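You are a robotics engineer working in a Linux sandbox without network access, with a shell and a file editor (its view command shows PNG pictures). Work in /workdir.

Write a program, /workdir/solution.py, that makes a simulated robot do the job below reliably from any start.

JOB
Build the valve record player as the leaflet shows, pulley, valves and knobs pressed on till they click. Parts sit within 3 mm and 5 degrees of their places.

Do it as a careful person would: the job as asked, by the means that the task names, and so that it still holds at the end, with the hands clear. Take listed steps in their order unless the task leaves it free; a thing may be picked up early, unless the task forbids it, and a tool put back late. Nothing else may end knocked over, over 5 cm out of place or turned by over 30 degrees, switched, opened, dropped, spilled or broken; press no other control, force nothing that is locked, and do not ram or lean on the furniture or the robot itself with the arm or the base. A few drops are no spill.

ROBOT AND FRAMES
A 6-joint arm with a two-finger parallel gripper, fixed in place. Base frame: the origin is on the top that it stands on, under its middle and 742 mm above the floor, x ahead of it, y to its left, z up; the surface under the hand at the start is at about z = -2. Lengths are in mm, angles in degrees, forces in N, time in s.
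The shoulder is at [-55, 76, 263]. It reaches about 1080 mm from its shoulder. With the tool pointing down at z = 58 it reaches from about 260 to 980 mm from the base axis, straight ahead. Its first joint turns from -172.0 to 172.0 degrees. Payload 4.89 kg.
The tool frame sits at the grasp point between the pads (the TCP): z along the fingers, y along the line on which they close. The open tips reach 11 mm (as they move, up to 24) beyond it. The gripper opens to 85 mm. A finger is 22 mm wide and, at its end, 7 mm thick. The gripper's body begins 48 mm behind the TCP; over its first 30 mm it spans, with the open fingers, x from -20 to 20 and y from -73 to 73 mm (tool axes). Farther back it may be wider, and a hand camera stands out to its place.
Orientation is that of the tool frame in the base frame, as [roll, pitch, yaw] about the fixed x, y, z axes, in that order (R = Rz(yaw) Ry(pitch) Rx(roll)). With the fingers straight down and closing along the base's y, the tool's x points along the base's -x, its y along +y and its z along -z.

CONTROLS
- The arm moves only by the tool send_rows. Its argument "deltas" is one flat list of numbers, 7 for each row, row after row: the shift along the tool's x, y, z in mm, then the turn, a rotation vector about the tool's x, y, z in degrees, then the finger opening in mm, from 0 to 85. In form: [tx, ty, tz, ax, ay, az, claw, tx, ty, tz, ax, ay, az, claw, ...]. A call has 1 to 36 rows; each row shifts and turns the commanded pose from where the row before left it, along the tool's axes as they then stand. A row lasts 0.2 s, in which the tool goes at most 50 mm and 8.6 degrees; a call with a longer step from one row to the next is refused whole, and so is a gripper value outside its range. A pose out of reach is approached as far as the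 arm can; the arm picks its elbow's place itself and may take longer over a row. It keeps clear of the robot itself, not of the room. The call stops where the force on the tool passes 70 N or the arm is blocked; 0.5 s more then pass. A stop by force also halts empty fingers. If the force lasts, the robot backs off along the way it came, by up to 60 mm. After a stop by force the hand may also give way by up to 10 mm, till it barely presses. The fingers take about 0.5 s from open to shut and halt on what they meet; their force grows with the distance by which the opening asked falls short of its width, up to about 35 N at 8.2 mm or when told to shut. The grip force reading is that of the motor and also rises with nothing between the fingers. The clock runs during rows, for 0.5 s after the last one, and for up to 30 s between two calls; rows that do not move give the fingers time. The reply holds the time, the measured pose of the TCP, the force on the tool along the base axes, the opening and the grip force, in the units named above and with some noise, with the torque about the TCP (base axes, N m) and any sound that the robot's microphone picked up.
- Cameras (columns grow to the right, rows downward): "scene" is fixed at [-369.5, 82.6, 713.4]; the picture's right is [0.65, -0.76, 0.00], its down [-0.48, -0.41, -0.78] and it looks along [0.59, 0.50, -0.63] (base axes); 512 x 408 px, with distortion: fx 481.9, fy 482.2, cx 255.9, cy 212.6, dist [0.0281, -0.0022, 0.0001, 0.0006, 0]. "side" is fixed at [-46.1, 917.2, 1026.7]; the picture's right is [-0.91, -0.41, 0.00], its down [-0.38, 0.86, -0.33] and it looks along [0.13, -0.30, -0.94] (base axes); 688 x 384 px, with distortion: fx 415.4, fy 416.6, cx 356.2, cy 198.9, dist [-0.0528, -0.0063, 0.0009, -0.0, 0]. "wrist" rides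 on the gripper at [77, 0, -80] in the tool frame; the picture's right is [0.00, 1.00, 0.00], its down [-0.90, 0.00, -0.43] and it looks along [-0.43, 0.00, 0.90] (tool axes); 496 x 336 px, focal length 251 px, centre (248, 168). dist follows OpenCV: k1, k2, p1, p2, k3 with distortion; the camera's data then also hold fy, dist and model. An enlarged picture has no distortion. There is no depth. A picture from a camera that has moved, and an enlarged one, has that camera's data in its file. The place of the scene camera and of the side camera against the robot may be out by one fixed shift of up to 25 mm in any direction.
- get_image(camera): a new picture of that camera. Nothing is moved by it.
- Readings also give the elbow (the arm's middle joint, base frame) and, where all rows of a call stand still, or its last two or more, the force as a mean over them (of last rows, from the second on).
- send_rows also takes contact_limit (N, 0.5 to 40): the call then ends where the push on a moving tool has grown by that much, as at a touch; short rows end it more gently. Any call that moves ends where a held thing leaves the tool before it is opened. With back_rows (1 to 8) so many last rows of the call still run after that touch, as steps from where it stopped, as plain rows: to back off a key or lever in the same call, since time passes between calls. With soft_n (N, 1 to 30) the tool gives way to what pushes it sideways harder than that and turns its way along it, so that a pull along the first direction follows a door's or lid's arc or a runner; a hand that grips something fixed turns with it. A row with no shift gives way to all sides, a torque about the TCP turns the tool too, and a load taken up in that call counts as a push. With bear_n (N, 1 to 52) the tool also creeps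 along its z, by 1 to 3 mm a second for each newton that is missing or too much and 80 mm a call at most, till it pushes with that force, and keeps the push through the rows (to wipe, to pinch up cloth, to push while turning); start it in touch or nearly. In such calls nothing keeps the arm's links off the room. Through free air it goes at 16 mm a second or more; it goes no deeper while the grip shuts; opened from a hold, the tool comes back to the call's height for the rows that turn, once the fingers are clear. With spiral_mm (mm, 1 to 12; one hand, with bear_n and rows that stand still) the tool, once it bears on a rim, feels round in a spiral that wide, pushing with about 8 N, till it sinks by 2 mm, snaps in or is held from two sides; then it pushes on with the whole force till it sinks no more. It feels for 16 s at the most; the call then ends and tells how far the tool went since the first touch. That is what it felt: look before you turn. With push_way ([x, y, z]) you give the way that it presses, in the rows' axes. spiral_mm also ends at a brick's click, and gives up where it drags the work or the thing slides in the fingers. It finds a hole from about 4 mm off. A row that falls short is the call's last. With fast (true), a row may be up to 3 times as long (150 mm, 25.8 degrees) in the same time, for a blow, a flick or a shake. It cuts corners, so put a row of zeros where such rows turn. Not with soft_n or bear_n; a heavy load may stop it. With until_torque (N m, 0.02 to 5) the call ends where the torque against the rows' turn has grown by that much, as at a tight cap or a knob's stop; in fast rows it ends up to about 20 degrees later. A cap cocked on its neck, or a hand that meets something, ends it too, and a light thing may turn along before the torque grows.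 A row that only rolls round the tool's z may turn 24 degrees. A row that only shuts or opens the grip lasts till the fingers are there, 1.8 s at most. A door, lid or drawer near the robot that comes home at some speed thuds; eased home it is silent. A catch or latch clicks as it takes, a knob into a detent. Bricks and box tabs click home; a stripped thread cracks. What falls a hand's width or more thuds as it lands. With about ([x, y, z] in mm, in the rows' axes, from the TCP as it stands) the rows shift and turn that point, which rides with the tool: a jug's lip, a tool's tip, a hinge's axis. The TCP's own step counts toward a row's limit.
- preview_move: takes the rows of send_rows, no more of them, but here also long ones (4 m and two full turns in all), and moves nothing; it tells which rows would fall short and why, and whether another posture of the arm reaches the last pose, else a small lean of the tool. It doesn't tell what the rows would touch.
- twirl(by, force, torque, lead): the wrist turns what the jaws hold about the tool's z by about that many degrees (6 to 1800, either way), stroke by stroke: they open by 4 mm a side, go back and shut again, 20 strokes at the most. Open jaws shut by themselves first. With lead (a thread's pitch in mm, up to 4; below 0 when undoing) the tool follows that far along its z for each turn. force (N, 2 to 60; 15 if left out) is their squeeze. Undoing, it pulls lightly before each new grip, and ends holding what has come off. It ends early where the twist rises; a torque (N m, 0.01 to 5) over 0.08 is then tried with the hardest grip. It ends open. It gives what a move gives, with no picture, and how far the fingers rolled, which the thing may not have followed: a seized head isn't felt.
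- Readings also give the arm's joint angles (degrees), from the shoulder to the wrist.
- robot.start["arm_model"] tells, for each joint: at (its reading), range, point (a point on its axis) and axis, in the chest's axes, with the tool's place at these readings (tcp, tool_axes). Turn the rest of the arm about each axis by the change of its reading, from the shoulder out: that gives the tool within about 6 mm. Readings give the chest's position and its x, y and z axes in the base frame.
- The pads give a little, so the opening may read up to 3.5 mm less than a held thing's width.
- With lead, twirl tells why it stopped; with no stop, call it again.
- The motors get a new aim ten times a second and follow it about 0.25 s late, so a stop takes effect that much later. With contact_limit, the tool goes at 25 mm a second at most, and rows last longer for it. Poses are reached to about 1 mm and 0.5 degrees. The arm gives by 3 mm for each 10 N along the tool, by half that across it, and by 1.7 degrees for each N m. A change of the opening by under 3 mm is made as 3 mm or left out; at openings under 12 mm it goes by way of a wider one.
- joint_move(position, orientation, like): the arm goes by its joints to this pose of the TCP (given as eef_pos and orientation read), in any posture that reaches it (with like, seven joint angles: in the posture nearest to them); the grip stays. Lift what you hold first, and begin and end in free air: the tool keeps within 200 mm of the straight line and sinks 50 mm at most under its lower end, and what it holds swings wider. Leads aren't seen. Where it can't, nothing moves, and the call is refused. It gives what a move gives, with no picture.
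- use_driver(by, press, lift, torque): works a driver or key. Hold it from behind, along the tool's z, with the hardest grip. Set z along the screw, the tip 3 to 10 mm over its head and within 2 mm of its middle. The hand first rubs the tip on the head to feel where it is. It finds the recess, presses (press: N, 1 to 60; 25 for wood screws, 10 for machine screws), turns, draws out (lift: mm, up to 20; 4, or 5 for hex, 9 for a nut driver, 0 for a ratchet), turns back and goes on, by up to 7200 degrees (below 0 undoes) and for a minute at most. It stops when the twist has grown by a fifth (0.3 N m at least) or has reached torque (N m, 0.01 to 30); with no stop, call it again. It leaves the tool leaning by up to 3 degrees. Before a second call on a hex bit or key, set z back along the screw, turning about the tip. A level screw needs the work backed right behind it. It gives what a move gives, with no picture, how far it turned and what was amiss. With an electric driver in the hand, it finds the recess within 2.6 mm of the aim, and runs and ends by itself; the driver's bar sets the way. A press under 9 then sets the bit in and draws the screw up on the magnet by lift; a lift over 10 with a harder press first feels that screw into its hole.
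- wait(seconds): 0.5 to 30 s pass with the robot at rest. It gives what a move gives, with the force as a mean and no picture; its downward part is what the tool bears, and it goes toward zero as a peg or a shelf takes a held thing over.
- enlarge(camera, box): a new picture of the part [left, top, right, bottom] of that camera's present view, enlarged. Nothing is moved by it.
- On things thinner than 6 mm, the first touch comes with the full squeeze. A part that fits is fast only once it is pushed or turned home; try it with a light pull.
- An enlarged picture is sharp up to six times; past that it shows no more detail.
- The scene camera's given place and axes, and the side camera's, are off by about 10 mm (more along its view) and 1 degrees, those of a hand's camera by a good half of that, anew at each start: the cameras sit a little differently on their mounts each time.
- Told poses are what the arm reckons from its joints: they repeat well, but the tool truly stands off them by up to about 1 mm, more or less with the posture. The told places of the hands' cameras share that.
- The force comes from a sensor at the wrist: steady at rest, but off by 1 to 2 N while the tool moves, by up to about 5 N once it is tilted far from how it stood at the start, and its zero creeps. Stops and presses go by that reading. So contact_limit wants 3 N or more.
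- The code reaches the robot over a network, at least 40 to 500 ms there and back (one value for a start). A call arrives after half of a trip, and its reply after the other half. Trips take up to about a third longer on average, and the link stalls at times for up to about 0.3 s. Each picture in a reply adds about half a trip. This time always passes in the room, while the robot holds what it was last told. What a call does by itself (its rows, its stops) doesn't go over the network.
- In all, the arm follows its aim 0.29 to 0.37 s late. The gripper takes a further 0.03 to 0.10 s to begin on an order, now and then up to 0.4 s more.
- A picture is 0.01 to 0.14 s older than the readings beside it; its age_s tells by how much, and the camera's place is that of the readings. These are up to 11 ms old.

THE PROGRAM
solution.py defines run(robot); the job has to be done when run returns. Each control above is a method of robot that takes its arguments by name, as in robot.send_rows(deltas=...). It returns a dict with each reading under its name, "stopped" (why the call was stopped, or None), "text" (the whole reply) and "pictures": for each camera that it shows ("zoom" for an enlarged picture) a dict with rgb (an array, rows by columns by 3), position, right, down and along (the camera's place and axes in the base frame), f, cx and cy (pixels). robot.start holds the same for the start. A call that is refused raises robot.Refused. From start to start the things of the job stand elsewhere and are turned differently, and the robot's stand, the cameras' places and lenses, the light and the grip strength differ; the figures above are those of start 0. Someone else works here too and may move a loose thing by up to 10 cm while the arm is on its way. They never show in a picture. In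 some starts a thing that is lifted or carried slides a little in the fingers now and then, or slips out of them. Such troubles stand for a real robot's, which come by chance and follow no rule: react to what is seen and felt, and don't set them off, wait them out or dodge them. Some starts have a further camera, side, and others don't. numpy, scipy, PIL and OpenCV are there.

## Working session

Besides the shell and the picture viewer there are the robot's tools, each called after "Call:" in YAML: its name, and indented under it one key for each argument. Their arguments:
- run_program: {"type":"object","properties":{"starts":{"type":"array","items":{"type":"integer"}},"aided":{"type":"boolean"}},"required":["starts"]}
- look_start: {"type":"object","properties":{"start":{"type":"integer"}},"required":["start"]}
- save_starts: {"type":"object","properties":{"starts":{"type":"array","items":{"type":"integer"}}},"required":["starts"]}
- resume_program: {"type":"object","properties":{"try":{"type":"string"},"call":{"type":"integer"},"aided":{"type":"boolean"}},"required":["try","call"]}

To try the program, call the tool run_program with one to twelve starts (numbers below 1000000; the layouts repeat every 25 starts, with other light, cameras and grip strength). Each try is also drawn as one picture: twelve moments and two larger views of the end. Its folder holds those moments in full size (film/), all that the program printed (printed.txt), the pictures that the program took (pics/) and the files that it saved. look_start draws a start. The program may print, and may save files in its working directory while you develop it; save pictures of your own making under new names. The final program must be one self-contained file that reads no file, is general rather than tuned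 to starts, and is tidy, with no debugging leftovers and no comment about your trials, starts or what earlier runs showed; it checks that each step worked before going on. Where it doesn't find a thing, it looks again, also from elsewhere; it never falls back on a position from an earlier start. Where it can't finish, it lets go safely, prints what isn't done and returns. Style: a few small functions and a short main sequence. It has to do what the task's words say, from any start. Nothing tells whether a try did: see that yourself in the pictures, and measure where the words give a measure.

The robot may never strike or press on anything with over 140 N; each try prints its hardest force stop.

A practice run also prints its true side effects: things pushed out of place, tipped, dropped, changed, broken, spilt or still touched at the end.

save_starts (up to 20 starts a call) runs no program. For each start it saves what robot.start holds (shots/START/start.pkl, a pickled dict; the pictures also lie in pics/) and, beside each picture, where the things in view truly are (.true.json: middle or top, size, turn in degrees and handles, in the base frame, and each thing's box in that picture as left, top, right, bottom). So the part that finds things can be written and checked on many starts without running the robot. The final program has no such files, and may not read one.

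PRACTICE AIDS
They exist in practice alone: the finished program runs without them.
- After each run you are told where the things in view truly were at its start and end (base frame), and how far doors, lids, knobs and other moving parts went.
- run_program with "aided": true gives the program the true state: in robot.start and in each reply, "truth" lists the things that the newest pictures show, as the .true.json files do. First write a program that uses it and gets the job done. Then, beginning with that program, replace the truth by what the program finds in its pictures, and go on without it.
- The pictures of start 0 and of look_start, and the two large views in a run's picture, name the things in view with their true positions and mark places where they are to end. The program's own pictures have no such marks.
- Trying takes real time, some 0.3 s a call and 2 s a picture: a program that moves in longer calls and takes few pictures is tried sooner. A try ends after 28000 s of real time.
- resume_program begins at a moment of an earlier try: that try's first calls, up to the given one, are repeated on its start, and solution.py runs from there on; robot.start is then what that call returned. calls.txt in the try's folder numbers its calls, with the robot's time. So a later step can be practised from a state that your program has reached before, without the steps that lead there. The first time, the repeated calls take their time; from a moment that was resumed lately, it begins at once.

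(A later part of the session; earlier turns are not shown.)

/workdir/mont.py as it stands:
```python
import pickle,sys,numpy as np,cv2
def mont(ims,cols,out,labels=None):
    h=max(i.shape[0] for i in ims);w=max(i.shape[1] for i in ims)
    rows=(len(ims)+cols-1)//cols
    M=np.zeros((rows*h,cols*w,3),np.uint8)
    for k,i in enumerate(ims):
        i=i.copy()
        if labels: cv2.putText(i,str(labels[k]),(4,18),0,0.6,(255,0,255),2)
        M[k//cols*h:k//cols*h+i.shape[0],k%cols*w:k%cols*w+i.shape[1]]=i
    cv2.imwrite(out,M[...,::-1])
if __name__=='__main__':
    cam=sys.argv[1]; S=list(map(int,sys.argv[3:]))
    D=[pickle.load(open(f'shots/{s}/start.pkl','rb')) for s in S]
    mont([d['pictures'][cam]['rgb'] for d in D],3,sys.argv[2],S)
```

```bash
cd /workdir && cat src/c_vision.py src/d_kitfind.py
```

```text
# ---------------------------------------------------------------- pictures

class View:
    """A picture with its camera; mount corrects the camera's told pose, screens stand in its way."""

    def __init__(self, picture, mount=np.eye(4), screens=()):
        axes = np.array([picture[k] for k in ("right", "down", "along")]).T
        self.told = shift(picture["position"]) @ turn(turn_of(axes))
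        self.pose = self.told @ mount
        self.f = picture["f"]
        self.centre = np.array([picture["cx"], picture["cy"]]) - 0.5
        self.rgb = np.asarray(picture["rgb"], np.float32)
        self.tone = cv2.GaussianBlur(np.sqrt(self.rgb + 12), (0, 0), 0.8)
        self.screens = list(screens)

    def within(self, frame):
        """The same view, described in another frame."""
        view = copy(self)
        view.pose = inv(frame) @ self.pose
        view.screens = [(solid, inv(frame) @ pose) for solid, pose in self.screens]
        return view

    def pixels(self, points):
        q = carry(inv(self.pose), points)
        return q[..., :2] / np.maximum(q[..., 2:], 1) * self.f + self.centre

    def on_level(self, pixel, z):
        ray = self.pose[:3, :3] @ np.r_[(pixel - self.centre) / self.f, 1]
        return place(self.pose) + ray * (z - self.pose[2, 3]) / min(ray[2], -0.05)

    def scale(self, point):
        return self.f / max(carry(inv(self.pose), point)[2], 50)

    def shows(self, pixels, margin=3):
        return ((pixels > margin) & (pixels < np.array(self.rgb.shape[1::-1]) - 1 - margin)).all(-1)

    def outline(self, bodies, others=()):
        """The edge points of posed solids that this view should show, with their pixels and normals."""
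        eye = place(self.pose)
        pieces = [(carry(at, p), t @ at[:3, :3].T) for s, at in bodies for p, t in s.edges(carry(inv(at), eye))]
        points, tangents = map(np.concatenate, zip(*pieces))
        pixels = self.pixels(points)
        seen = self.shows(pixels)
        if seen.any():
            seen[seen] = in_sight(points[seen], eye, bodies + self.screens + list(others))
        along = unit(self.pixels(points + 0.1 * tangents) - pixels)
        return points[seen], pixels[seen], (along[:, ::-1] * [1, -1])[seen]

    def edge_field(self, blur):
        """The edges' strength (0 to 1) and doubled direction, as two channels."""
        tone = cv2.GaussianBlur(self.tone, (0, 0), blur)
        gx, gy = (cv2.Sobel(tone, -1, *way) * float(np.hypot(blur, 1)) / 8 for way in ((1, 0), (0, 1)))
        xx, xy, yy = (gx * gx).sum(2), (gx * gy).sum(2), (gy * gy).sum(2)
        return np.dstack([xx - yy, 2 * xy]) / (xx + yy + 0.25)[..., None]

    def nearest_edges(self, pixels, normals, reach):
        """For each pixel: the way along its normal to the likeliest edge, and that edge's weight."""
        steps = np.arange(-np.ceil(reach) - 2, np.ceil(reach) + 3)
        across = pixels[:, None] + steps[:, None] * normals[:, None]
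        along = (normals[:, ::-1] * [1, -1])[:, None]
        strip = sum(sample(self.tone, across + k * along) for k in (-1.5, 0, 1.5)) / 3
        slope = norm(strip[:, 2:] - strip[:, :-2], axis=2)
        before, here, after = slope[:, :-2], slope[:, 1:-1], slope[:, 2:]
        ways = steps[2:-2] + np.clip((before - after) / np.minimum(2 * (before + after) - 4 * here, -1e-6), -1, 1)
        weights = ((here >= before) & (here > after)) * here ** 2 / (here ** 2 + 0.4)
        best = np.arange(len(ways)), (weights * np.exp(-(ways / reach) ** 2)).argmax(1)
        return ways[best], weights[best]


def sample(image, pixels):
    return cv2.remap(image, pixels.astype(np.float32), None, cv2.INTER_LINEAR, borderMode=cv2.BORDER_REPLICATE)


def refine(solids, pose, views, play, others=(), reaches=(1.5, 1.0, 0.6, 0.4, 0.3)):
    """Fits a model to the edges in the views. play: how far it may be off, as for nudge.

    Returns the pose and the share of the model's edges that the pictures confirm."""
    step, share = np.zeros(6), 0.0
    for reach in reaches:
        now, matches = nudge(pose, step), []
        for view in views:
            points, pixels, normals = view.outline(posed(solids, now), others)
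            if len(points) >= 10:
                span = max(reach * view.scale(points.mean(0)), 1.5)
                ways, weights = view.nearest_edges(pixels, normals, span)
                matches.append((view, carry(inv(now), points), pixels + ways[:, None] * normals, normals / span, weights))
        if not matches:
            return pose, 0.0

        def misses(step):
            return np.concatenate([((view.pixels(carry(nudge(pose, step), points)) - found) * normals).sum(1)
                                   for view, points, found, normals, _ in matches])

        weights = np.concatenate([match[-1] for match in matches])
        for _ in range(4):
            miss = misses(step)
            slopes = np.array([misses(step + 0.01 * e) - miss for e in np.eye(6)]) / 0.01
            trust = slopes * weights / (1 + (2 * miss) ** 2) ** 2 * 30 / len(miss)
            prior = 1 / np.square(play)
            step = step - np.linalg.solve(trust @ slopes.T + np.diag(prior), trust @ miss + prior * step)
        share = np.mean(weights * (np.abs(misses(step)) < 0.8))
    return nudge(pose, step), share


def agreement(bodies, view, field, offsets):
    """How well the solids' edges agree with a view's edge field at each of the offsets."""
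    points, pixels, normals = view.outline(bodies)
    if len(points) < 10:
        return np.zeros(len(offsets))
    some = slice(None, None, len(points) // 120 + 1)
    middle, (nx, ny) = points.mean(0), normals[some].T
    moves = view.pixels(middle + offsets) - view.pixels(middle)
    moved = pixels[some] + moves[:, None]
    found = sample(field, moved) * view.shows(moved)[..., None]
    return (found[..., 0] * (nx * nx - ny * ny) + found[..., 1] * 2 * nx * ny).mean(1)


def ranked(solids, guesses, views, radius, heights):
    """The guessed poses, each shifted by up to radius to where it agrees best with the views; the best first."""
    pitch = max(radius / 14, 0.4)
    span = np.arange(-radius, radius + 0.01, pitch)
    offsets = np.array(list(product(span, span, heights)))
    fields = [view.edge_field(max(0.6 * pitch * view.scale(place(guesses[0])), 0.7)) for view in views]
    found = []
    for guess in guesses:
        scores = sum(agreement(posed(solids, guess), *pair, offsets) for pair in zip(views, fields))
        found.append((scores.max(), shift(offsets[scores.argmax()]) @ guess))
    return [pose for _, pose in sorted(found, key=lambda item: -item[0])]


def match(solids, guesses, views, radius, play, others=(), heights=(0,)):
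    """The best fit of a model within radius of any of the guessed poses, and its share of edges."""
    reaches = np.geomspace(max(radius / 5.6, 1), 0.3, 5 if radius < 14 else 8)
    poses = ranked(solids, guesses, views, radius, heights)[:8]
    return max((refine(solids, pose, views, play, others, reaches) for pose in poses), key=lambda fit: fit[1])


def likeness(rgb, colour):
    """How like the colour each pixel is, from 0 to 1; brightness counts for little."""
    r, g, b = np.moveaxis(np.log(rgb + 20) - np.log(np.float32(colour) + 20), -1, 0)
    return np.exp(-((r + g + b) / 2.4) ** 2 - ((r - b) / 0.42) ** 2 - ((r - 2 * g + b) / 0.26) ** 2)


def grid(xs, ys, z):
    return np.stack(np.broadcast_arrays(xs[None], ys[:, None], z), -1).astype(float)


def spot_kit(view, pitch=6):
    """The kit's rough pose from the colours of plinth, record and platter, and how well they match."""
    cells = grid(np.arange(-360, 210, pitch), np.arange(-246, 150, pitch), 45)
    record, platter = (norm((cells - place(part.home))[..., :2], axis=-1) for part in (RECORD, PLATTER))
    patches = [(PLINTH.gap(cells) < 0, WALNUT), ((record > 22) & (record < 42), ORANGE),
               ((record > 50) & (record < 84), BLACK), ((platter > 25) & (platter < 78), SLATE),
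               ((platter > 92) & (platter < 114), OAK), ((record > 92) & (record < 114), OAK)]
    maps = [cv2.blur(likeness(view.rgb, colour), (3, 3)) for _, colour in patches]
    span, best = np.arange(-780, 780, pitch), (None, -1)
    for yaw in range(0, 360, 3):
        frame = shift(view.on_level(view.centre, 45) * [1, 1, 0]) @ turn(yaw * Z)
        pixels, scores = view.pixels(carry(frame, grid(span, span, 45))), 1
        for (patch, _), like in zip(patches, maps):
            level = sample(like, pixels) * view.shows(pixels) + 0.01
            scores = scores * cv2.matchTemplate(level, np.float32(patch / patch.sum()), cv2.TM_CCORR)
        _, score, _, corner = cv2.minMaxLoc(scores ** (1 / len(patches)))
        if score > best[1]:
            best = frame @ shift(*(span[list(corner)] - cells[0, 0, :2]), 0), score
    return best
```

```bash
cd /workdir && cat src/e_hand.py src/f_bench.py src/g_search.py
```

```text
# ---------------------------------------------------------------- the arm

def pointing_down(side, lean=0.0):
    """The hand pointing down with its camera towards the heading side, leant over to that side."""
    return turn(side * Z) @ turn(lean * Y) @ turn(180 * X)


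def lean_and_side(pose):
    lean = swing(-Z, pose[:3, 2])
    return lean, heading((turn(-lean) @ pose)[:3, 0])


def tip_reach(opening):
    return np.sqrt(57.15 ** 2 - (opening / 2 - 6) ** 2) - 33.15


@lru_cache(None)
def hand_solids(opening):
    half, tip = opening / 2, tip_reach(opening)
    link = np.array([0, 34 - opening / 2.9, -12 - opening / 4 - tip])
    solids = [Box((-20, 20), (-40, 40), (-100, -48)), Lathe((40, -200), (40, -96)),
              Box((62, 98), (-16, 16), (-120, -88)), Box((-57, -30), (-18, 18), (-125, -83))]
    for side in np.eye(4), turn(180 * Z):
        solids += [Box((-11, 11), (half, half + 7), (tip - 38, tip), side),
                   Box((-8, 8), (half, half + 11), (tip - 13, tip - 5), side),
                   Box((-8, 8), (half, half + 14), (tip - 44, tip - 12), side),
                   Box((-20, 20), (half, half + 15), (-50, tip - 39), side),
                   Box((-14, 14), (half, half + 31), (tip - 58, tip - 43), side),
                   Box((-14, 14), (-7, 7), (0, norm(link) + 7),
                       side @ shift(0, half + 24, tip - 51) @ turn(swing(Z, link)))]
    return solids


def hand_skin(opening):
    return skin(*hand_solids(min(round(opening), 85)))


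def hand_is_clear(pose, opening, bodies, spare=1.2):
    """Whether the fingertips keep this far from the bodies, and the rest of the hand a little farther."""
    points = hand_skin(opening)
    margins = spare + np.minimum(0.07 * (points[:, 2].max() - points[:, 2]), 4)
    return (gaps(bodies, carry(pose, points), spare + 5) > margins).all()


def between(start, goal, pitch=45.0, spin=0):
    """Poses from start to goal, a row apart; spin adds whole turns about the tool's axis."""
    leans, sides = zip(lean_and_side(start), lean_and_side(goal))
    twist = wrap(sides[1] - sides[0]) + 360 * spin
    count = int(max(norm(place(goal) - place(start)) / pitch, (abs(twist) + norm(leans[1] - leans[0])) / 8.4)) + 1
    return [shift(place(start) * (1 - t) + place(goal) * t) @ turn(leans[0] * (1 - t) + leans[1] * t)
            @ pointing_down(sides[0] + t * twist) for t in np.arange(1, count + 1) / count]


def rows_through(poses, claws):
    steps = [inv(a) @ b for a, b in zip(poses, poses[1:])]
    return [float(x) for step, claw in zip(steps, np.broadcast_to(claws, len(steps)))
            for x in (*place(step), *turn_of(step), claw)]


class Arm:
    """pose is where the hand is, aimed where it was told to be."""

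    def __init__(self, robot):
        self.robot, self.claw, self.mount, self.clicked = robot, 85.0, np.eye(4), False
        self.read(robot.start)
        self.model = {key: np.array(value, float) for key, value in robot.start["arm_model"].items()}
        self.model["range"][5] = -155, 155  # bent farther, the hand meets the forearm
        self.chest = shift(robot.start["chest position"])
        self.lens = View(robot.start["pictures"]["wrist"])
        self.eye = inv(self.pose) @ self.lens.told

    def read(self, reply, aimed=None):
        """Takes in a reply; tells whether its call ran to the end."""
        rotation = Rotation.from_euler("xyz", reply["orientation"], degrees=True)
        self.pose = shift(reply["eef_pos"]) @ turn(rotation.as_rotvec(degrees=True))
        self.joints, self.opening = np.array(reply["joint angles"]), reply["opening"]
        self.force = np.array(reply.get("mean force", reply["wrist_force"]))
        self.clicked |= bool(re.search("heard.*(click|snap)", reply["text"]))
        ran = not reply["stopped"] and "out of reach" not in reply["text"]
        self.aimed = aimed if ran and aimed is not None else self.pose
        log_reply(self, reply)  # DBG
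        return ran

    def links(self, joints):
        """The tool's pose and the joints' places and axes at these joint angles."""
        model, pose, points, axes = self.model, self.chest, [], []
        for point, axis, angle in zip(model["point"], model["axis"], joints - model["at"]):
            points.append(carry(pose, point))
            axes.append(pose[:3, :3] @ axis)
            pose = pose @ shift(point) @ turn(axis * angle) @ shift(-point)
        tool = shift(model["tcp"])
        tool[:3, :3] = model["tool_axes"].T
        return pose @ tool, np.array(points), np.array(axes)

    def solve(self, goal, joints):
        """The joint angles near the given ones that reach the goal, or None."""
        for _ in range(25):
            pose, points, axes = self.links(joints)
            miss = np.r_[place(goal) - place(pose), 5 * turn_of(goal @ inv(pose))]
            if norm(miss) < 1:
                return joints
            slopes = np.c_[np.radians(np.cross(axes, place(pose) - points)), 5 * axes]
            step = np.linalg.solve(slopes @ slopes.T + 0.02 * np.eye(len(joints)), slopes @ miss)
            joints = joints + step * min(1, 25 / np.abs(step).max())
        return None

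    def limb_points(self, joints):
        """Points along the middle of the forearm and the wrist."""
        pose, points, axes = self.links(joints)
        wrist = carry(pose, -242 * Z)
        ends = [(points[3], points[4]), (points[4] + 20 * axes[4], points[5]), (points[5] + 20 * axes[5], wrist),
                (carry(pose, -265 * Z), carry(pose, -200 * Z))]
        return np.concatenate([np.linspace(a, b, 6) for a, b in ends])

    def can_follow(self, poses, bodies, reserve):
        """Whether the arm gets through the poses, clear of the bodies and itself, with a reserve in its joints."""
        joints, limbs = self.joints, []
        low = np.minimum(self.model["range"][:, 0] + reserve, joints - 1)
        high = np.maximum(self.model["range"][:, 1] - 2, joints + 1)
        for pose in poses:
            before, joints = joints, self.solve(pose, joints)
            if joints is None or np.abs(joints - before).max() > 35 or (joints < low).any() or (joints > high).any():
                return False
            limbs.append(self.limb_points(joints))
        if gaps(bodies, np.array(limbs), 60.0).min() < 52:
            return False
        some = poses[::-(len(poses) // 36 + 1)][::-1]
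        try:
            return not self.robot.preview_move(deltas=rows_through([self.aimed] + some, self.claw)).get("would fall short")
        except self.robot.Refused:
            return False

    def follow(self, poses, claws=None, **options):
        """Sends the poses as rows; tells whether all of them ran."""
        rows = rows_through([self.aimed] + poses, self.claw if claws is None else claws)
        self.claw, aimed = rows[-1], None if "bear_n" in options else poses[-1]
        return all(self.read(self.robot.send_rows(deltas=rows[first:first + 7 * 36], **options), aimed)
                   for first in range(0, len(rows), 7 * 36))

    def move(self, goal, pitch=20.0, **options):
        return self.follow(between(self.aimed, goal, pitch) + [goal], **options)

    def grip(self, opening):
        self.follow([self.aimed] * 2, np.clip(opening, 0, 85))

    def jump(self, goal, joints):
        angles = Rotation.from_matrix(goal[:3, :3]).as_euler("xyz", degrees=True)
        reply = self.robot.joint_move(position=place(goal).tolist(), orientation=angles.tolist(), like=joints.tolist())
        if not self.read(reply, goal):
            raise Trouble("the hand was stopped on its way")

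    def aim(self, goal):
        """Goes to a pose close by, through free air, as exactly as the arm can."""
        self.jump(goal, self.joints)
        for _ in range(3):
            miss = place(goal) - place(self.pose)
            if norm(miss[:2]) > 0.4:
                self.move(shift(0.5 * miss) @ self.aimed)
        say("      aim", place(goal) - place(self.pose))  # DBG

    def bend(self, joints):
        """Turns the joints evenly to these angles."""
        for step in np.linspace(self.joints, joints, 6)[1:]:
            self.jump(self.links(step)[0], step)

    def picture(self, point=None, size=None):
        """A view from the hand's camera, enlarged to what lies within size of the point."""
        height, width = self.lens.rgb.shape[:2]
        middle = half = np.array([width, height]) / 2
        if point is not None:
            self.lens.pose = self.pose @ self.eye @ self.mount
            half = middle * np.clip(size * self.lens.scale(point) / middle[1], 1 / 6, 1)
            middle = np.clip(self.lens.pixels(point), half, 2 * middle - half)
        reply = self.robot.enlarge(camera="wrist", box=np.r_[middle - half, middle + half].tolist())
        return View(reply["pictures"]["zoom"], self.mount, posed(hand_solids(round(self.opening))[4:], self.pose))

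    def facing(self, point, side, slant, distance, aside=0):
        """The pose from which the camera sees the point from the heading side, slant off the vertical."""
        sight = (turn(12 * X) @ turn(aside * Y))[:3, 2] * distance
        return shift(point) @ pointing_down(side, slant - 13.4) @ shift(-carry(self.eye, sight))


# ---------------------------------------------------------------- the bench

class Bench:
    """What is known of the work place, and moves that keep clear of it."""

    FLOOR = 100  # no loose part stands higher than this

    def __init__(self, robot):
        self.arm = Arm(robot)
        self.kit = None
        self.poses = {}         # where each part was last seen
        self.load = None        # the held part and its pose in the tool frame
        self.clicked = set()

    @property
    def front(self):
        return heading(-self.kit[:3, 1])

    def bodies(self, without=None):
        parts = [body for part, pose in self.poses.items() if part is not without for body in posed(part.solids, pose)]
        return posed(FIXTURES, self.kit) + parts

    def seat(self, part):
        """Where a part belongs; it follows the part that carries it."""
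        carrier = part.carrier
        seat = self.kit @ part.seat
        if carrier is None or not self.is_seated(carrier):
            return seat
        return shift((place(self.poses[carrier] @ inv(carrier.seat) @ part.seat) - place(seat)) * [1, 1, 0]) @ seat

    def is_seated(self, part, slack=2):
        if part not in self.poses:
            return False
        off = inv(self.kit @ part.seat) @ self.poses[part]
        yaw = wrap(heading(off[:3, 0]) * 360 / part.period) * part.period / 360
        return norm(place(off)) < slack and tilt(off) < 2 * slack and (part.period < 180 or abs(yaw) < 3)

    def route(self, goal, headroom=0, reserve=3):
        """Poses that take the hand up, across and down to the goal, clear of everything, or None."""
        arm, bodies = self.arm, self.bodies()
        points = hand_skin(arm.opening)
        if self.load:
            points = np.r_[points, carry(self.load[1], skin(*self.load[0].solids))]
        twist = wrap(lean_and_side(goal)[1] - lean_and_side(arm.pose)[1])
        for spin in 0, -np.sign(twist):
            for floor in self.kit[2, 3] + self.FLOOR + headroom + np.array([0, 25, 60, 120, 200]):
                up, over = (raised(end, max(floor - carry(end, points)[:, 2].min(), 0)) for end in (arm.pose, goal))
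                if all(gaps(bodies, carry(pose, points)).min() > 8 for pose in between(up, over, 20, spin)):
                    path = between(arm.pose, up, 20) + [up] + between(up, over, 30 if self.load else 45, spin)
                    path += [over] + between(over, goal, 20) + [goal]
                    if arm.can_follow(path, bodies, reserve):
                        return path
                    break
        return None

    def travel(self, goal):
        path = self.route(goal)
        if path is None or not self.arm.follow(path):
            raise Trouble("the hand did not get there")

    def look(self, point, size, side=0, slant=5, distance=220, aside=0):
        """A view of the point, from the given side (counted from the front) or the nearest one possible."""
        for farther, lower, other in product((0, 70), (0, 15, 30), (0, 45, 90, -45, 135, 180)):
            pose = self.arm.facing(point, self.front + side + other, slant + lower, distance + farther, aside)
            if hand_is_clear(pose, self.arm.opening, self.bodies(), 12) and (path := self.route(pose, reserve=12)):
                if self.arm.follow(path):
                    return self.arm.picture(point, size)
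        raise Trouble("there is no place to look from")


# Point in the kit frame, size, side, slant, distance and angle off the camera's axis.
SURVEY = [((150, 40, 50), 90, 0, 5, 300, 0), ((150, 40, 50), 70, -50, 10, 210, 0), ((150, 40, 50), 60, 0, 42, 230, 0),
          ((150, 40, 50), 65, 0, 13, 240, 32), ((150, 40, 50), 65, 0, 13, 240, -32), ((150, 40, 50), 65, 70, -10, 210, 0),
          ((150, 40, 50), 65, 90, 42, 230, 0), ((150, 40, 50), 65, 160, 10, 230, 0), ((-55, 55, 50), 75, 40, 20, 210, 0)]


def glimpse_kit(bench):
    """Finds the kit roughly, first with the fixed cameras, then from above."""
    arm = bench.arm
    fixed = [spot_kit(View(picture)) for name, picture in arm.robot.start["pictures"].items() if name != "wrist"]
    for (bench.kit, _), side in product(sorted(fixed, key=lambda found: -found[1]), (0, 60)):
        kit, score = spot_kit(bench.look(carry(bench.kit, (-20, -50, 45)), 999, side, 0, 400))
        say("kit", score)  # DBG
        if score > 0.45:
            return kit
    raise Trouble("the kit is not to be seen")


def sighting(view, pose):
    """Points on the plinth's fittings, with the pixels where a fit to this view has them."""
    points, pixels, _ = view.outline(posed(FITTINGS, pose))
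    return view, carry(inv(pose), points[::8]), pixels[::8]


def adjust(bench, sightings):
    """Sets the kit's pose and the camera's mount so that all views agree on the plinth's fittings."""
    def misses(x):
        for view, *_ in sightings:
            view.pose = view.told @ nudge(np.eye(4), x[:6])
        kit = nudge(bench.kit, np.r_[x[6:9], 0, 0, x[9]])
        off = [(view.pixels(carry(kit, points)) - seen) / np.sqrt(len(seen)) for view, points, seen in sightings]
        return np.r_[np.concatenate(off).ravel(), x[:3] / 20, x[3:6] / 3]

    x = least_squares(misses, np.zeros(10)).x
    say("adjust", x, norm(misses(x)[:-6]) / np.sqrt(len(sightings)))  # DBG
    misses(x)
    bench.arm.mount, bench.kit = nudge(np.eye(4), x[:6]), nudge(bench.kit, np.r_[x[6:9], 0, 0, x[9]])


def find_kit(bench):
    """Measures the kit's pose, and with it how the camera sits on the hand."""
    bench.kit, sightings = glimpse_kit(bench), []
    for point, *stance in SURVEY:
        view = bench.look(carry(bench.kit, point), *stance)
        yaws, radius = ([0], 12) if sightings else (range(-9, 10, 3), 30)
        guesses = [bench.kit @ shift(point) @ turn(yaw * Z) @ inv(shift(point)) for yaw in yaws]
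        pose, share = match(FITTINGS, guesses, [view], radius, (9, 9, 5, 0.5, 0.5, 2))
        show("survey", view, FITTINGS, pose, share)  # DBG
        if share > 0.6:
            sightings.append(sighting(view, pose))
            adjust(bench, sightings)
    if len(sightings) < 6:
        raise Trouble("the plinth is not to be made out")
    for _ in range(2):
        adjust(bench, [sighting(view, refine(FITTINGS, bench.kit, [view], (0.5, 0.5, 0.1, 0.02, 0.02, 0.3))[0])
                       for view, *_ in sightings])
    keep("calibration", bench.kit, bench.arm.mount)  # DBG


# ---------------------------------------------------------------- finding parts

SURE = 0.42                             # the share of a part's edges that has to be seen
STANDING = (3, 3, 0.1, 0.1, 0.1, 3)     # the play of a part that rests in a known way
LOOSE = (4, 4, 4, 10, 10, 10)


def ground_under(bench, point, radius):
    """The heights of the surfaces within radius of a point."""
    near = carry(inv(bench.kit), point) + np.r_[circle(radius, 0)[0], [0 * Z]]
    tops = [np.where(box.gap(near * [1, 1, 0] + box.high * Z) <= 0, box.high[2], -99) for box in GROUND]
    if bench.is_seated(PLATTER):
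        tops.append(np.where(norm(near[:, :2], axis=1) < 85, RECORD.seat[2, 3], -99))
    return np.unique(np.max(tops, 0)) + bench.kit[2, 3]


def laid(part, attitude, point, level):
    """The part in that attitude, with its middle over the point, resting on the level."""
    return shift(*(point - carry(attitude, part.middle))[:2], level - carry(attitude, part.points)[:, 2].min()) @ attitude


def attitudes(part, tilts, pitch):
    """Ways for a part to lie, so close together that its ends lie about pitch apart."""
    yaws = np.arange(0, 360, min(np.degrees(pitch / part.size), 20))
    if part is TONE_ARM:
        tilts = 0, 90, -90, 180
    elif part.size > 50:
        tilts, yaws = (0, 7, 16, 27), range(0, 360, 30)
    return [turn(yaw * Z) @ turn(lean * X) for lean in tilts if lean <= 90 or not part.reversible
            for yaw in (yaws if lean % 180 or part.period >= 180 else [0])]


def strange_edges(bench, part, view):
    """The view's edge field without what the known things and the fingers account for."""
    known = np.zeros(view.rgb.shape[:2], np.uint8)
    bodies = bench.bodies(without=part) + posed(FITTINGS + SLOTS, bench.kit)
    for pixel in view.outline(bodies)[1]:
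        cv2.circle(known, np.int32(pixel.round()), 3, 1, -1)
    for solid, pose in view.screens + bodies:
        if solid in LEAFLETS or norm(solid.high - solid.low) < 110:
            points = carry(pose @ inv(solid.at), skin(solid))
            points = points[carry(inv(view.pose), points)[:, 2] > 20]
            if len(points):
                hull = np.int32(cv2.convexHull(np.float32(view.pixels(points))))
                cv2.polylines(cv2.fillConvexPoly(known, hull, 1), [hull], True, 1, 5)
    field = view.edge_field(1.1)
    return field * (norm(field, axis=2) ** 2 * (known == 0))[..., None]


def leads(bench, part, view):
    """Points where an overview shows something like the part, with their scores."""
    field, found = strange_edges(bench, part, view), []
    span = max(part.size, 15) * view.scale(view.on_level(view.centre, 30))
    sums = cv2.GaussianBlur(np.dstack([field, norm(field, axis=2)]), (0, 0), span / 2.5) * span
    energy = sums[..., 2] - norm(sums[..., :2], axis=2)  # straight edges cancel out
    for _ in range(8):
        _, peak, _, pixel = cv2.minMaxLoc(energy)
        if peak < 0.5:
            break
        cv2.circle(energy, pixel, int(1.4 * span), 0, -1)
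        level = ground_under(bench, view.on_level(np.array(pixel), 35), 1).max()
        point = view.on_level(np.array(pixel), level + min(part.size, 30) / 1.5)
        offsets = grid(*[np.arange(-18, 19, 1.5) * max(part.size / 50, 1)] * 2, 0).reshape(-1, 3)
        scores = np.array([agreement(posed(part.solids, laid(part, attitude, point, level)), view, field, offsets)
                           for attitude in attitudes(part, (0, 50, 85, 125, 180), 9)]).max(0)
        found.append((scores.max(), point + offsets[scores.argmax()]))
    return [(score, point) for score, point in found if score > 0.13 and view.shows(view.pixels(point), 0.4 * span)]


def turned(part, pose, vector):
    """The pose, turned about the part's middle and axes."""
    return pose @ shift(part.middle) @ turn(vector) @ shift(-part.middle)


def examine(bench, part, point):
    """Looks at a point from two sides; returns the part's pose if it lies there."""
    views = [bench.look(point, part.size + 22, side, slant, 200 + part.size) for side, slant in ((0, 8), (80, 25))]
    levels, others = ground_under(bench, point, 15), bench.bodies(without=part)
    homes = [pose for pose in (bench.kit @ part.home, bench.seat(part)) if norm((carry(pose, part.middle) - point)[:2]) < 30]
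    guesses = [laid(part, attitude, point, levels[0]) for attitude in attitudes(part, (0, 25, 48, 68, 86, 125, 180), 6)]
    guesses += [raised(pose, height) for pose in homes for height in np.arange(0, part.depth + 3, 8)]
    guesses = ranked(part.solids, guesses, views, 18, np.r_[levels, levels + 4] - levels[0])[:7]
    steps = np.array([0, -1, 1]) * min(180 / part.size, 6.5)
    guesses = [turned(part, pose, vector) for pose in guesses
               for vector in product(steps, steps, steps if part.period >= 180 else [0])]
    pose, share = match(part.solids, guesses, views, 7, LOOSE, others, (0, -2, 2, -4))
    if tilt(pose) > 90 and part.reversible:
        pose = turned(part, pose, 180 * X)
    if tilt(pose) < 3:
        pose = turned(part, pose, swing(Z, pose[2, :3]))
    floating = min(carry(pose, part.points)[:, 2].min() - np.r_[levels, [home[2, 3] for home in homes]], key=abs)
    if abs(floating) < 2:
        pose = refine(part.solids, raised(pose, -floating), views[:1], STANDING, others)[0]
    say("examined", carry(inv(bench.kit) @ pose, part.middle), tilt(pose), floating, share)  # DBG
    for view in views: show("examine " + part.name, view, part.solids, pose, share)  # DBG
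    return pose if share > SURE and gaps(others, carry(pose, part.points)).min() > -4 else None


OVERVIEWS = [(250, -190), (250, 50), (0, -190), (0, 50), (-230, -150), (-230, 50), (250, -380), (0, -380)]


def likely_points(bench, part, last):
    """Points where a part may lie: where it was last seen, then what overviews show, the nearest first."""
    yield last
    near = np.clip(carry(inv(bench.kit), last)[:2], (-230, -380), (280, 60))
    for side, spot in product((0, 90), [near] + sorted(OVERVIEWS, key=lambda spot: norm(spot - near))):
        view = bench.look(carry(bench.kit, (*spot, 10)), 140, side, 5, 380)
        found = sorted(leads(bench, part, view), key=lambda lead: -lead[0])
        show("overview " + part.name, view, None, None, 0); say("leads", [(round(float(s), 2), carry(inv(bench.kit), p).round()) for s, p in found])  # DBG
        yield from (point for _, point in found[:3])


def search(bench, part, last_pose):
    tried = []
    for point in likely_points(bench, part, carry(last_pose, part.middle)):
        if all(norm(point - other) > 10 for other in tried):
            tried.append(point)
            with suppress(Trouble):
                if (pose := examine(bench, part, point)) is not None:
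                    bench.poses[part] = pose
                    return
    raise Trouble(f"the {part.name} is not to be found")


def confirm(bench, part, view, radius=5):
    """Corrects a part's pose from a view; tells whether the part is about where it was thought to be."""
    pose, share = match(part.solids, [bench.poses[part]], [view], radius, STANDING, bench.bodies(without=part))
    show(part.name, view, part.solids, pose, share); say("   off", carry(inv(bench.kit), place(pose)), place(inv(bench.kit) @ pose) - place(inv(bench.kit) @ bench.poses[part]))  # DBG
    if share > SURE:
        bench.poses[part] = pose
    return share > SURE


def take_stock(bench):
    """Sees which parts are where they were packed, and finds the others."""
    bench.poses = {part: bench.kit @ part.home for part in PARTS}
    missing = []
    for spot in (320, -142, 45), (320, -2, 45), (320, 102, 45):
        view = bench.look(carry(bench.kit, spot), 85, 0, 12, 300)
        near = [part for part in PARTS if (np.abs(place(part.home) - spot) < (70, 40, 99)).all()]
        missing += [part for part in near if not confirm(bench, part, view)]
    for part in missing:
        del bench.poses[part]
    for part in sorted(missing, key=lambda part: -part.size):
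        search(bench, part, bench.kit @ part.home)
```

```bash
cd /workdir && cat src/h_plan.py src/i_steps.py
```

```text
# ---------------------------------------------------------------- choosing a grip

SPREAD, RELEASE = 14, 7  # how much wider than a part the fingers open to take it and to leave it


@dataclass
class Plan:
    grasp: np.ndarray   # the tool's pose in the part's frame
    width: float
    target: np.ndarray  # where the part is to go
    depth: float        # the way that it slides into that place
    short: float        # the last bit of that way, which it has to slide by itself


def rolls(step):
    return np.array([turn(angle * Z) for angle in range(0, 360, step)])


@lru_cache(None)
def grasps(part):
    """All ways to hold a part: their costs, tool poses and widths."""
    found = []
    pitches = [*range(-170, 181, 10), -15, -5, 5, 15]
    for (rank, (low, high, width)), pitch, past in product(enumerate(part.holds), pitches, (0, 3, 6)):
        stretch = np.outer(np.arange(low + 0.25, high, 0.5), Z)
        for height in np.arange(low - 10.5, high, 2) + 11 * abs(np.sin(np.radians(pitch))):
            tips = shift(-np.sign(pitch) * past, 0, height) @ pointing_down(0, pitch)
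            x, _, z = carry(inv(tips), stretch).T
            touch = 0.5 * ((np.abs(x) < 9) & (z < 0) & (z > -18)).sum()
            if touch >= 4.5 and (pitch or not past):
                cost = 3 * rank + 60 / touch + norm(carry(tips, -9 * Z) - part.middle) / 30
                found.append((cost, tips @ shift(0, 0, -tip_reach(width)), width))
    length = 2 * part.middle[2]
    for aside, way in product((0, -4, 4), (90, -90)) if part.size < 35 else ():
        endwise = shift(part.middle) @ turn(way * X) @ pointing_down(0) @ shift(aside, 0, 3 - tip_reach(length))
        found.append((20 + abs(aside), endwise, length))
    costs, tools, widths = map(np.array, zip(*found))
    ways = {REST: rolls(180) @ turn(90 * Z), TONE_ARM: rolls(180)}.get(part, rolls(15))
    return np.tile(costs, len(ways)), (ways[:, None] @ tools).reshape(-1, 4, 4), np.tile(widths, len(ways))


def awkwardness(bench, poses):
    """The cost of a hand's poses: none with the hand upright and its camera to the front."""
    lean = np.degrees(np.arccos(np.clip(-poses[..., 2, 2], -1, 1)))
    side = wrap(heading([poses[..., 0, 0], poses[..., 1, 0]]) - bench.front)
    return np.where(lean > 61, np.inf, (lean / 14) ** 2 + lean / 8 + np.abs(side - 5) / 60)


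def room_test(bench, part):
    """A test of whether the hand can come down to a pose and work its fingers there."""
    others, known = bench.bodies(without=part), {}

    def has_room(tool, width, extra):
        exact, rough = (width, *tool.round(1).flat), (*tool[:3, :3].round(1).flat, *(place(tool) // 50))
        if exact not in known and known.get(rough, True):
            known[exact] = all(hand_is_clear(raised(tool, height), width + more, others)
                               for height, more in ((0, 0), (0, extra), (12, extra), (30, extra)))
            if known[exact] and rough not in known:
                known[rough] = bench.route(tool, 2 * part.middle[2], 12) is not None
        return known.get(exact) and known[rough]

    return has_room


def choose(bench, part, targets, depth):
    """The least awkward plan that takes a part from where it lies to one of the targets, or None."""
    pose, has_room = bench.poses[part], room_test(bench, part)
    shorts = [short for short in (0, 3, 6, 9) if short <= depth / 2 and not (short and part.clicks)]
    taking, tools, widths = grasps(part)
    taking = taking + awkwardness(bench, pose @ tools)
    options = [(cost + awkwardness(bench, targets @ grasp), grasp, width)
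               for cost, grasp, width in zip(taking, tools, widths) if cost < np.inf]
    best, least = None, np.inf
    for costs, grasp, width in sorted(options, key=lambda option: option[0].min()):
        fits = (gaps(posed(part.solids, pose), carry(raised(pose @ grasp, height), hand_skin(width + more))).min() > 0.2
                for height, more in ((0, 2), (10, SPREAD - 4), (25, SPREAD - 4)))
        if costs.min() < least and has_room(pose @ grasp, width, SPREAD) and all(fits):
            for short, k in product(shorts, costs.argsort()):
                if costs[k] + short < least and has_room(raised(targets[k] @ grasp, short), width, RELEASE):
                    best, least = Plan(grasp, width, targets[k], depth, short), costs[k] + short - 0.3
    if best: say("plan", part.name, "cost %.1f" % least, "w", best.width, "tip", carry(best.grasp, tip_reach(best.width) * Z), "short", best.short, *[(round(float(norm(lean_and_side(p)[0]))), round(float(wrap(lean_and_side(p)[1] - bench.front)))) for p in (pose @ best.grasp, best.target @ best.grasp)], "depth", depth, "tilt", round(tilt(best.target)))  # DBG
    return best


def plan_seating(bench, part):
    return choose(bench, part, bench.seat(part) @ rolls(part.period), part.depth)


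def open_spot(bench, part):
    """A free place on the table, in front of the kit."""
    spots = carry(bench.kit, [(x, -305, GROUND[0].high[2]) for x in (60, -40, 160)])
    return max(spots, key=lambda spot: gaps(bench.bodies(without=part)[len(FIXTURES):], spot[None], 120.0)[0])


def plan_laying_out(bench, part):
    """A plan to lay a part out in the open, where the hand can get a better grip on it."""
    lying = min(range(45, 100), key=lambda lean: -carry(turn(lean * X), part.points - part.middle)[:, 2].min())
    spot = open_spot(bench, part)
    for lean in 0, lying:
        targets = [laid(part, turn((bench.front + yaw) * Z) @ turn(lean * X) @ roll, spot, spot[2])
                   for yaw in ((0, 180) if lean else (90,)) for roll in rolls(part.period)]
        if plan := choose(bench, part, np.array(targets), 0):
            return plan
    raise Trouble(f"the {part.name} lies where the hand cannot take it")


# ---------------------------------------------------------------- taking and placing

def close_up(bench, part, pose):
    return bench.arm.picture(carry(pose, part.middle), part.size + 6)


def take(bench, part, plan):
    """Grips the part, after a last look at it from just above."""
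    arm, tips = bench.arm, tip_reach(plan.width) * Z
    goal = bench.poses[part] @ plan.grasp
    height = carry(bench.poses[part], part.points)[:, 2].max() - carry(goal, tips)[2] + 8
    arm.grip(plan.width + SPREAD)
    bench.travel(raised(goal, height + 15))
    if not confirm(bench, part, close_up(bench, part, bench.poses[part])):
        raise Trouble(f"the {part.name} has been moved")
    goal = bench.poses[part] @ plan.grasp
    arm.jump(raised(goal, height), arm.joints)
    arm.move(goal, 5, contact_limit=12)
    if norm(place(goal) - place(arm.pose)) > 2:
        raise Trouble(f"something keeps the fingers from the {part.name}")
    arm.aim(goal)
    arm.grip(plan.width - 9)
    if not -3 < arm.opening - plan.width < 1.5:
        raise Trouble(f"the fingers missed the {part.name}")
    bench.load = part, inv(arm.pose) @ bench.poses.pop(part)
    bench.clicked.discard(part)


def see_load(bench):
    """Measures how the held part sits in the fingers; it may have slid."""
    part, pose = bench.load
    tool = bench.arm.pose
    view = close_up(bench, part, tool @ pose).within(tool)
    found, share = match(part.solids, [pose], [view], 2.4, (1, 1, 0.1, 0.2, 0.5, 2))
    free, fshare = refine(part.solids, found, [view], (3, 0.3, 3, 0.2, 5, 2))  # DBG
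    say("   in hand", place(found) - place(pose), turn_of(found @ inv(pose)), share, "free", place(free) - place(pose), turn_of(free @ inv(pose)), fshare)  # DBG
    if share < SURE or norm(carry(found, part.middle) - carry(pose, part.middle)) > 1:
        guesses = [nudge(pose, np.r_[-slide * tool[2, :3], lean * Y]) for slide in (0, 3, 6, 10) for lean in (0, -8, 8)]
        found, share = match(part.solids, guesses, [view], 4, (1, 0.5, 4, 0.3, 6, 2))
        say("   SLID", place(found) - place(pose), turn_of(found @ inv(pose)), share)  # DBG
    show("held " + part.name, view.within(inv(tool)), part.solids, tool @ found, share)  # DBG
    if share < SURE:
        raise Trouble(f"the {part.name} has slipped")
    bench.load = part, found


def see_target(bench, plan):
    """Measures a place on the plinth anew from just above it, as the arm's errors differ with its posture."""
    part, hold = bench.load
    view = bench.arm.picture(carry(plan.target, plan.depth * Z), 25)
    kit, share = refine(FITTINGS, bench.kit, [view], (1, 1, 0.01, 1e-3, 1e-3, 1e-3), posed(part.solids, bench.arm.pose @ hold))
    say("   target", place(kit - bench.kit), share)  # DBG
    if share > 0.6:
        plan.target = shift(place(kit - bench.kit)) @ plan.target


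def feel_in(bench, plan, spiral):
    """Starts the held part into its place, feeling round in a spiral that wide; tells whether it went in."""
    arm, goal = bench.arm, plan.target @ inv(bench.load[1])
    arm.aim(raised(goal, plan.depth + 2))
    if spiral:
        arm.follow([arm.aimed] * 8, bear_n=10, spiral_mm=spiral, push_way=(-arm.pose[2, :3]).tolist())
    elif plan.depth:
        arm.move(raised(arm.aimed, -8), 1.5)
    say("   entered", plan.depth - (arm.pose - goal)[2, 3], arm.force, "spiral", spiral)  # DBG
    return not plan.depth or (arm.pose - goal)[2, 3] < plan.depth - 2


def bear_down(arm, goal, most):
    """Pushes down, harder step by step, till there is a click, the force is reached or the goal is passed."""
    for _ in range(16):
        if not arm.clicked and arm.force[2] < most and (arm.pose - goal)[2, 3] > -1.8:
            arm.move(raised(arm.aimed, -3))
    say("   pressed", int(arm.clicked), most, arm.force, (arm.pose - goal)[:3, 3])  # DBG


def put(bench, plan):
    """Brings the held part over its place, feels it in and lets go."""
    arm, part = bench.arm, bench.load[0]
    bench.travel(raised(plan.target @ inv(bench.load[1]), plan.depth + 18))
    above, arm.clicked = arm.aimed, False
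    if plan.depth and not part.carrier:
        see_target(bench, plan)
    for spiral in 0, 3, 5:
        see_load(bench)
        if feel_in(bench, plan, spiral):
            break
        arm.move(above)
    else:
        raise Trouble(f"the {part.name} does not go in")
    goal = plan.target @ inv(bench.load[1])
    arm.move(raised(arm.aimed, plan.short - 0.7 - (arm.aimed - goal)[2, 3]), 3, contact_limit=25)
    say("   left", (arm.pose - goal)[:3, 3], arm.force)  # DBG
    if plan.depth and part.clicks:
        bear_down(arm, goal, 25)
    arm.move(arm.pose)
    arm.grip(plan.width + RELEASE)
    bench.poses[part], bench.load = plan.target, None
    arm.move(raised(arm.aimed, 2 * part.middle[2] + 10))
    if arm.clicked:
        bench.clicked.add(part)


def press(bench, part):
    """Presses on the part's top with the shut fingertips; a dwindling stir first sets it upright."""
    arm = bench.arm
    top = shift(carry(bench.seat(part), 2 * part.middle) + tip_reach(0) * Z) @ pointing_down(bench.front)
    arm.grip(0)
    bench.travel(raised(top, 14))
    arm.aim(raised(top, 8))
    arm.clicked = False
    arm.move(raised(arm.aimed, -12), 1, contact_limit=4)
    touch = raised(arm.pose, -1.5)
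    arm.follow([shift(carry(turn(540 * t * Z), t * part.middle[2] / 5 * X)) @ touch for t in np.linspace(1, 0, 16)])
    bear_down(arm, top, 54)
    if arm.clicked or (arm.force[2] > 50 and (arm.pose - top)[2, 3] < -0.2):
        bench.clicked.add(part)
        bench.poses[part] = bench.seat(part)
    arm.move(raised(top, 25))
    arm.grip(40)


def let_go(bench):
    """Sets down in the open what the hand still holds, opens it and lifts it."""
    arm = bench.arm
    if bench.load:
        part, hold = bench.load
        if arm.opening > arm.claw + 1.5:
            way = open_spot(bench, part) + 30 * Z - carry(arm.pose @ hold, part.middle)
            bench.travel(shift(way + part.size * Z) @ arm.pose)
            arm.move(raised(arm.aimed, -part.size - 30), 3, contact_limit=5)
        pose = arm.pose @ hold
        middle = carry(pose, part.middle)
        bench.poses[part], bench.load = laid(part, pose, middle, ground_under(bench, middle, 1).max()), None
    arm.grip(arm.opening + RELEASE)
    arm.move(raised(arm.aimed, 40))
```

```bash
cd /workdir && cat src/j_record.py src/z_main.py; cat tex.py; cat lg.py; cat dev.py
```

```text
# ---------------------------------------------------------------- the record
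# It is too wide for the fingers, so they pinch its rim by the faces, with the hand almost level.

RIM = shift(87.5, 0, 1)
PINCH = turn(-90 * Y) @ shift(0, 0, 14 - tip_reach(2)) @ turn(-90 * Z)  # the tool's pose from the rim


def tipped(pose, pivot, angle):
    """The record with its +x side lifted, resting on an edge at x = -pivot."""
    return pose @ shift(-pivot, 0, 0) @ turn(-angle * Y) @ shift(pivot, 0, 0)


@contextmanager
def wrist_turned_over(bench):
    """Puts the wrist into the posture that keeps it above a level hand, and back afterwards."""
    arm = bench.arm
    bench.travel(bench.kit @ shift(120, -100, 330) @ pointing_down(-90))
    upright = arm.joints
    arm.bend(np.r_[upright[:4], upright[4] - 100, -90, -90])
    level = arm.pose
    try:
        yield
    finally:
        bench.travel(level)
        arm.bend(upright)


def take_record(bench):
    """Slides one finger under the rim; as the hand shuts, that finger tips the record up a little."""
    arm, others = bench.arm, bench.bodies(without=RECORD)
    for lean, side in product(range(8, 18, 2), range(26, 50, 3)):
        record = tipped(shift(place(bench.poses[RECORD])) @ turn((bench.front + side) * Z), 30, 5)
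        goal = record @ RIM @ turn(-lean * Y) @ PINCH
        if hand_is_clear(goal, 32, others, 0) and bench.route(goal, reserve=15):
            break
    else:
        raise Trouble("the record lies where the hand cannot take it")
    say("record", lean, side)  # DBG
    arm.grip(32)
    bench.travel(raised(goal @ shift(0, 0, -24), 15))
    arm.aim(goal @ shift(0, 0, -24))
    if not arm.move(goal, 5, contact_limit=8):
        raise Trouble("something keeps the fingers from the record")
    arm.grip(0)
    if arm.opening < 1:
        raise Trouble("the fingers missed the record")
    bench.load = RECORD, inv(RIM @ shift(3, 0, 0) @ PINCH)  # the pinch pushes it away by the play on its peg
    del bench.poses[RECORD]


def put_record(bench):
    """Lowers the hole over the platter's boss, far side first, and slips the lower finger out."""
    arm = bench.arm
    goal = tipped(bench.seat(RECORD) @ turn(-55 * Z), 82, 4.2) @ inv(bench.load[1])
    bench.travel(raised(goal, 35))
    snap(arm)  # DBG
    arm.aim(raised(goal, 6))
    arm.move(raised(arm.aimed, -6), 2)
    arm.grip(6)
    bench.poses[RECORD], bench.load = bench.seat(RECORD), None
    arm.move(arm.aimed @ shift(0, 0, -35), 3)


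def slide_record(bench):
    """Draws a record that lies on top of the boss to the middle, with two fingertips on its label."""
    arm, label = bench.arm, carry(bench.poses[RECORD], 2 * Z)
    way = (place(bench.seat(RECORD)) - label) * [1, 1, 0]
    side = bench.front + wrap(2 * (heading(way) - bench.front - 30)) / 2 + 30
    start = shift(label) @ pointing_down(side) @ shift(0, 0, -tip_reach(50))
    arm.grip(50)
    bench.travel(raised(start, 12))
    arm.aim(raised(start, 4))
    arm.move(raised(start, -5), 1, contact_limit=5)
    arm.move(shift(way + unit(way)) @ raised(arm.aimed, -1), 0.7, contact_limit=20)
    arm.move(raised(arm.aimed, 30))
    bench.poses[RECORD] = bench.seat(RECORD)


# ---------------------------------------------------------------- the job

def lay_out(bench, part):
    plan = plan_laying_out(bench, part)
    take(bench, part, plan)
    put(bench, plan)


def advance(bench, part):
    """Takes a part as far towards sitting in its place as one grip allows."""
    if not (part.clicks and bench.is_seated(part, 6.5)):
        plan = plan_seating(bench, part) or plan_laying_out(bench, part)
        take(bench, part, plan)
        put(bench, plan)
    if part.clicks and bench.is_seated(part, 6.5) and not is_done(bench, part):
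        press(bench, part)


def advance_record(bench, part):
    if bench.is_seated(part, 21):
        slide_record(bench)
    elif confirm(bench, part, bench.look(place(bench.poses[part]), 95, 60, 20, 300)):
        with wrist_turned_over(bench):
            take_record(bench)
            put_record(bench)


def attempt(bench, part, step):
    """Tries a step, then sees where the part is."""
    say("STEP", part.name)  # DBG
    try:
        step(bench, part)
        if confirm(bench, part, close_up(bench, part, bench.poses[part])) and bench.is_seated(part):
            return
    except (Trouble, bench.arm.robot.Refused) as trouble:
        print(f"Setback with the {part.name}: {trouble}.")
        say("TROUBLE", trouble)  # DBG
        let_go(bench)
    say("SEARCH", part.name)  # DBG
    search(bench, part, bench.poses.pop(part))


def gets_boxed_in(bench, part):
    """Whether a stray part could not be taken straight to its place when its turn has come."""
    later = copy(bench)
    later.poses = bench.poses | {other: bench.kit @ other.seat for other in PARTS[:PARTS.index(part)]}
    return norm(place(bench.poses[part] - bench.kit @ part.home)) > 10 and not plan_seating(later, part)


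def is_done(bench, part):
    return bench.is_seated(part) and (part in bench.clicked or not part.clicks)


def build(bench):
    find_kit(bench)
    take_stock(bench)
    for part, _ in product(PARTS, range(2)):
        if gets_boxed_in(bench, part):
            attempt(bench, part, lay_out)
    for part, tries in product(PARTS, range(10)):
        if not is_done(bench, part):
            if tries == 9:
                raise Trouble(f"the {part.name} will not go home")
            attempt(bench, part, advance_record if part is RECORD else advance)


def run(robot):
    bench = Bench(robot)
    try:
        build(bench)
        print("The record player is built.")
    except (Trouble, robot.Refused) as trouble:
        print(f"Stopped: {trouble}. Not done: {', '.join(p.name for p in PARTS if not is_done(bench, p))}.")
    bench.arm.move(raised(bench.arm.aimed, 100))
# re-run examine offline on the kept views: tex.py run [minshare]
from dev import *
import sys,re,dev
dev.say=lambda *a: print('   ',*[np.round(x,2) if not isinstance(x,str) else x for x in a],end=' ')
for run in sys.argv[2:]:
    V=views(run); kit,mount=calib(run); b=fakebench(int(run.split('start')[1]),kit); b.poses={}
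    ns=[n for n in V if V[n].label.startswith('examine')][::2]
    for n in ns:
        if V[n].share<float(sys.argv[1]): continue
        part=[p for p in PARTS if p.name==V[n].label[8:]][0]; it=iter([V[n],V[n+1]]); b.look=lambda *a: next(it)
        point=tri(*[(v,np.array(v.rgb.shape[1::-1])/2) for v in (V[n],V[n+1])])
        if part in VALVES: part=min(VALVES,key=lambda p:norm(place(kit@p.seat)-point))
        t=time.time(); print(run[4:],n,part.name,'was %.2f'%V[n].share,end=''); examine(b,part,point); print('%.0fs'%(time.time()-t))
import sys,re,glob
# lg.py run-prefix : short digest of logs
for d in sorted(glob.glob('/workdir/runs/'+sys.argv[1]+'*')):
    L=open(d+'/log.txt').read().split('\n'); print('==',d.split('/')[-1],[l for l in L if 'real' in l][-1].split()[-1],'s real')
    for i,l in enumerate(L):
        if re.search(r'TROUBLE|SEARCH|SLID|examined|spiral [1-9]|touches| record \d|pressed 0|heard: (?!snap)|left the|slip',l) and ' view ' not in l: print(i+1,re.sub(r' +',' ',l)[:170])
import glob,os,json,pickle,time
os.makedirs('/tmp/devw',exist_ok=True)
for f in sorted(glob.glob('/workdir/src/[a-y]_*.py')): exec(compile(open(f).read(),f,'exec'))
from mont import mont
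def say(*a): print(*a)
def keep(*a): pass
def show(*a): pass
def log_reply(*a): pass
def pic(run,n,kind='zoom'):
    f=glob.glob(f'/workdir/runs/{run}/pics/{n:03d}_{kind}.png')[0]
    d=json.load(open(f[:-4]+'.json')); d['rgb']=cv2.imread(f)[...,::-1].copy(); return d
def overlay(v,solids,pose,others=(),k=2,gain=1):
    im=cv2.resize(np.clip(255*(v.rgb/255)**(1/gain),0,255).astype(np.uint8),None,fx=k,fy=k,interpolation=cv2.INTER_CUBIC)
    P,px,n=v.outline(posed(solids,pose),others)
    for p in px: cv2.circle(im,tuple(np.round(((p+.5)*k-.5)*16).astype(int).tolist()),12,(0,255,0),-1,cv2.LINE_AA,4)
    return im
def tri(*obs):
    A=np.zeros((3,3));b=np.zeros(3)
    for v,uv in obs:
        p=place(v.pose); d=unit(v.pose[:3,:3]@np.r_[(np.array(uv)-v.centre)/v.f,1]);M=np.eye(3)-np.outer(d,d);A+=M;b+=M@p
    return np.linalg.solve(A,b)
def kept(run):
    out=[]
    with open(f'/workdir/runs/{run}/keep.pkl','rb') as f:
        while True:
            try: out.append(pickle.load(f))
            except EOFError: return out
def kview(e):
    t,_,n,label,rgb,told,pose,f,centre,ap,op,ppose,share=e
    v=View(dict(right=told[:3,0],down=told[:3,1],along=told[:3,2],position=told[:3,3],f=f,cx=centre[0]+.5,cy=centre[1]+.5,rgb=rgb),inv(told)@pose,posed(hand_solids(round(op))[4:],ap))
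    v.label,v.hand,v.opening,v.fit,v.share,v.n=label,ap,op,ppose,share,n
    return v
def views(run): return {e[2]:kview(e) for e in kept(run) if e[1]=='view'}
def calib(run): return [e[2:] for e in kept(run) if e[1]=='calibration'][-1]
class FakeRobot:
    class Refused(Exception): pass
    def __init__(s,n): s.start=pickle.load(open(f'/workdir/shots/{n%25}/start.pkl','rb'))
    def preview_move(s,**k): return {}
def fakebench(n,kit=None):
    b=Bench(FakeRobot(n))
    if kit is None:
        os.chdir('/workdir'); from tr import truth; kit=truekit(truth(n%25))
    b.kit=kit; b.poses={p:kit@p.home for p in PARTS}; return b
SL={'drive motor':(320,-177),'idler wheel':(255,-107),'platter':(-245,-131.5),'record weight':(385,-37),'arm rest':(320,103),'counterweight':(385,103),'motor pulley':(385,-177),'vinyl single':(-245,56)}
def truekit(truth):
    A=np.array([SL[t['name']] for t in truth if t['name'] in SL]); B=np.array([t['centre'][:2] for t in truth if t['name'] in SL])
    a=(A-A.mean(0))@[1,1j]; b=(B-B.mean(0))@[1,1j]; yaw=np.degrees(np.angle((b*a.conj()).sum()))
    return shift(*B.mean(0),0)@turn(yaw*Z)@shift(*-A.mean(0),0)
```

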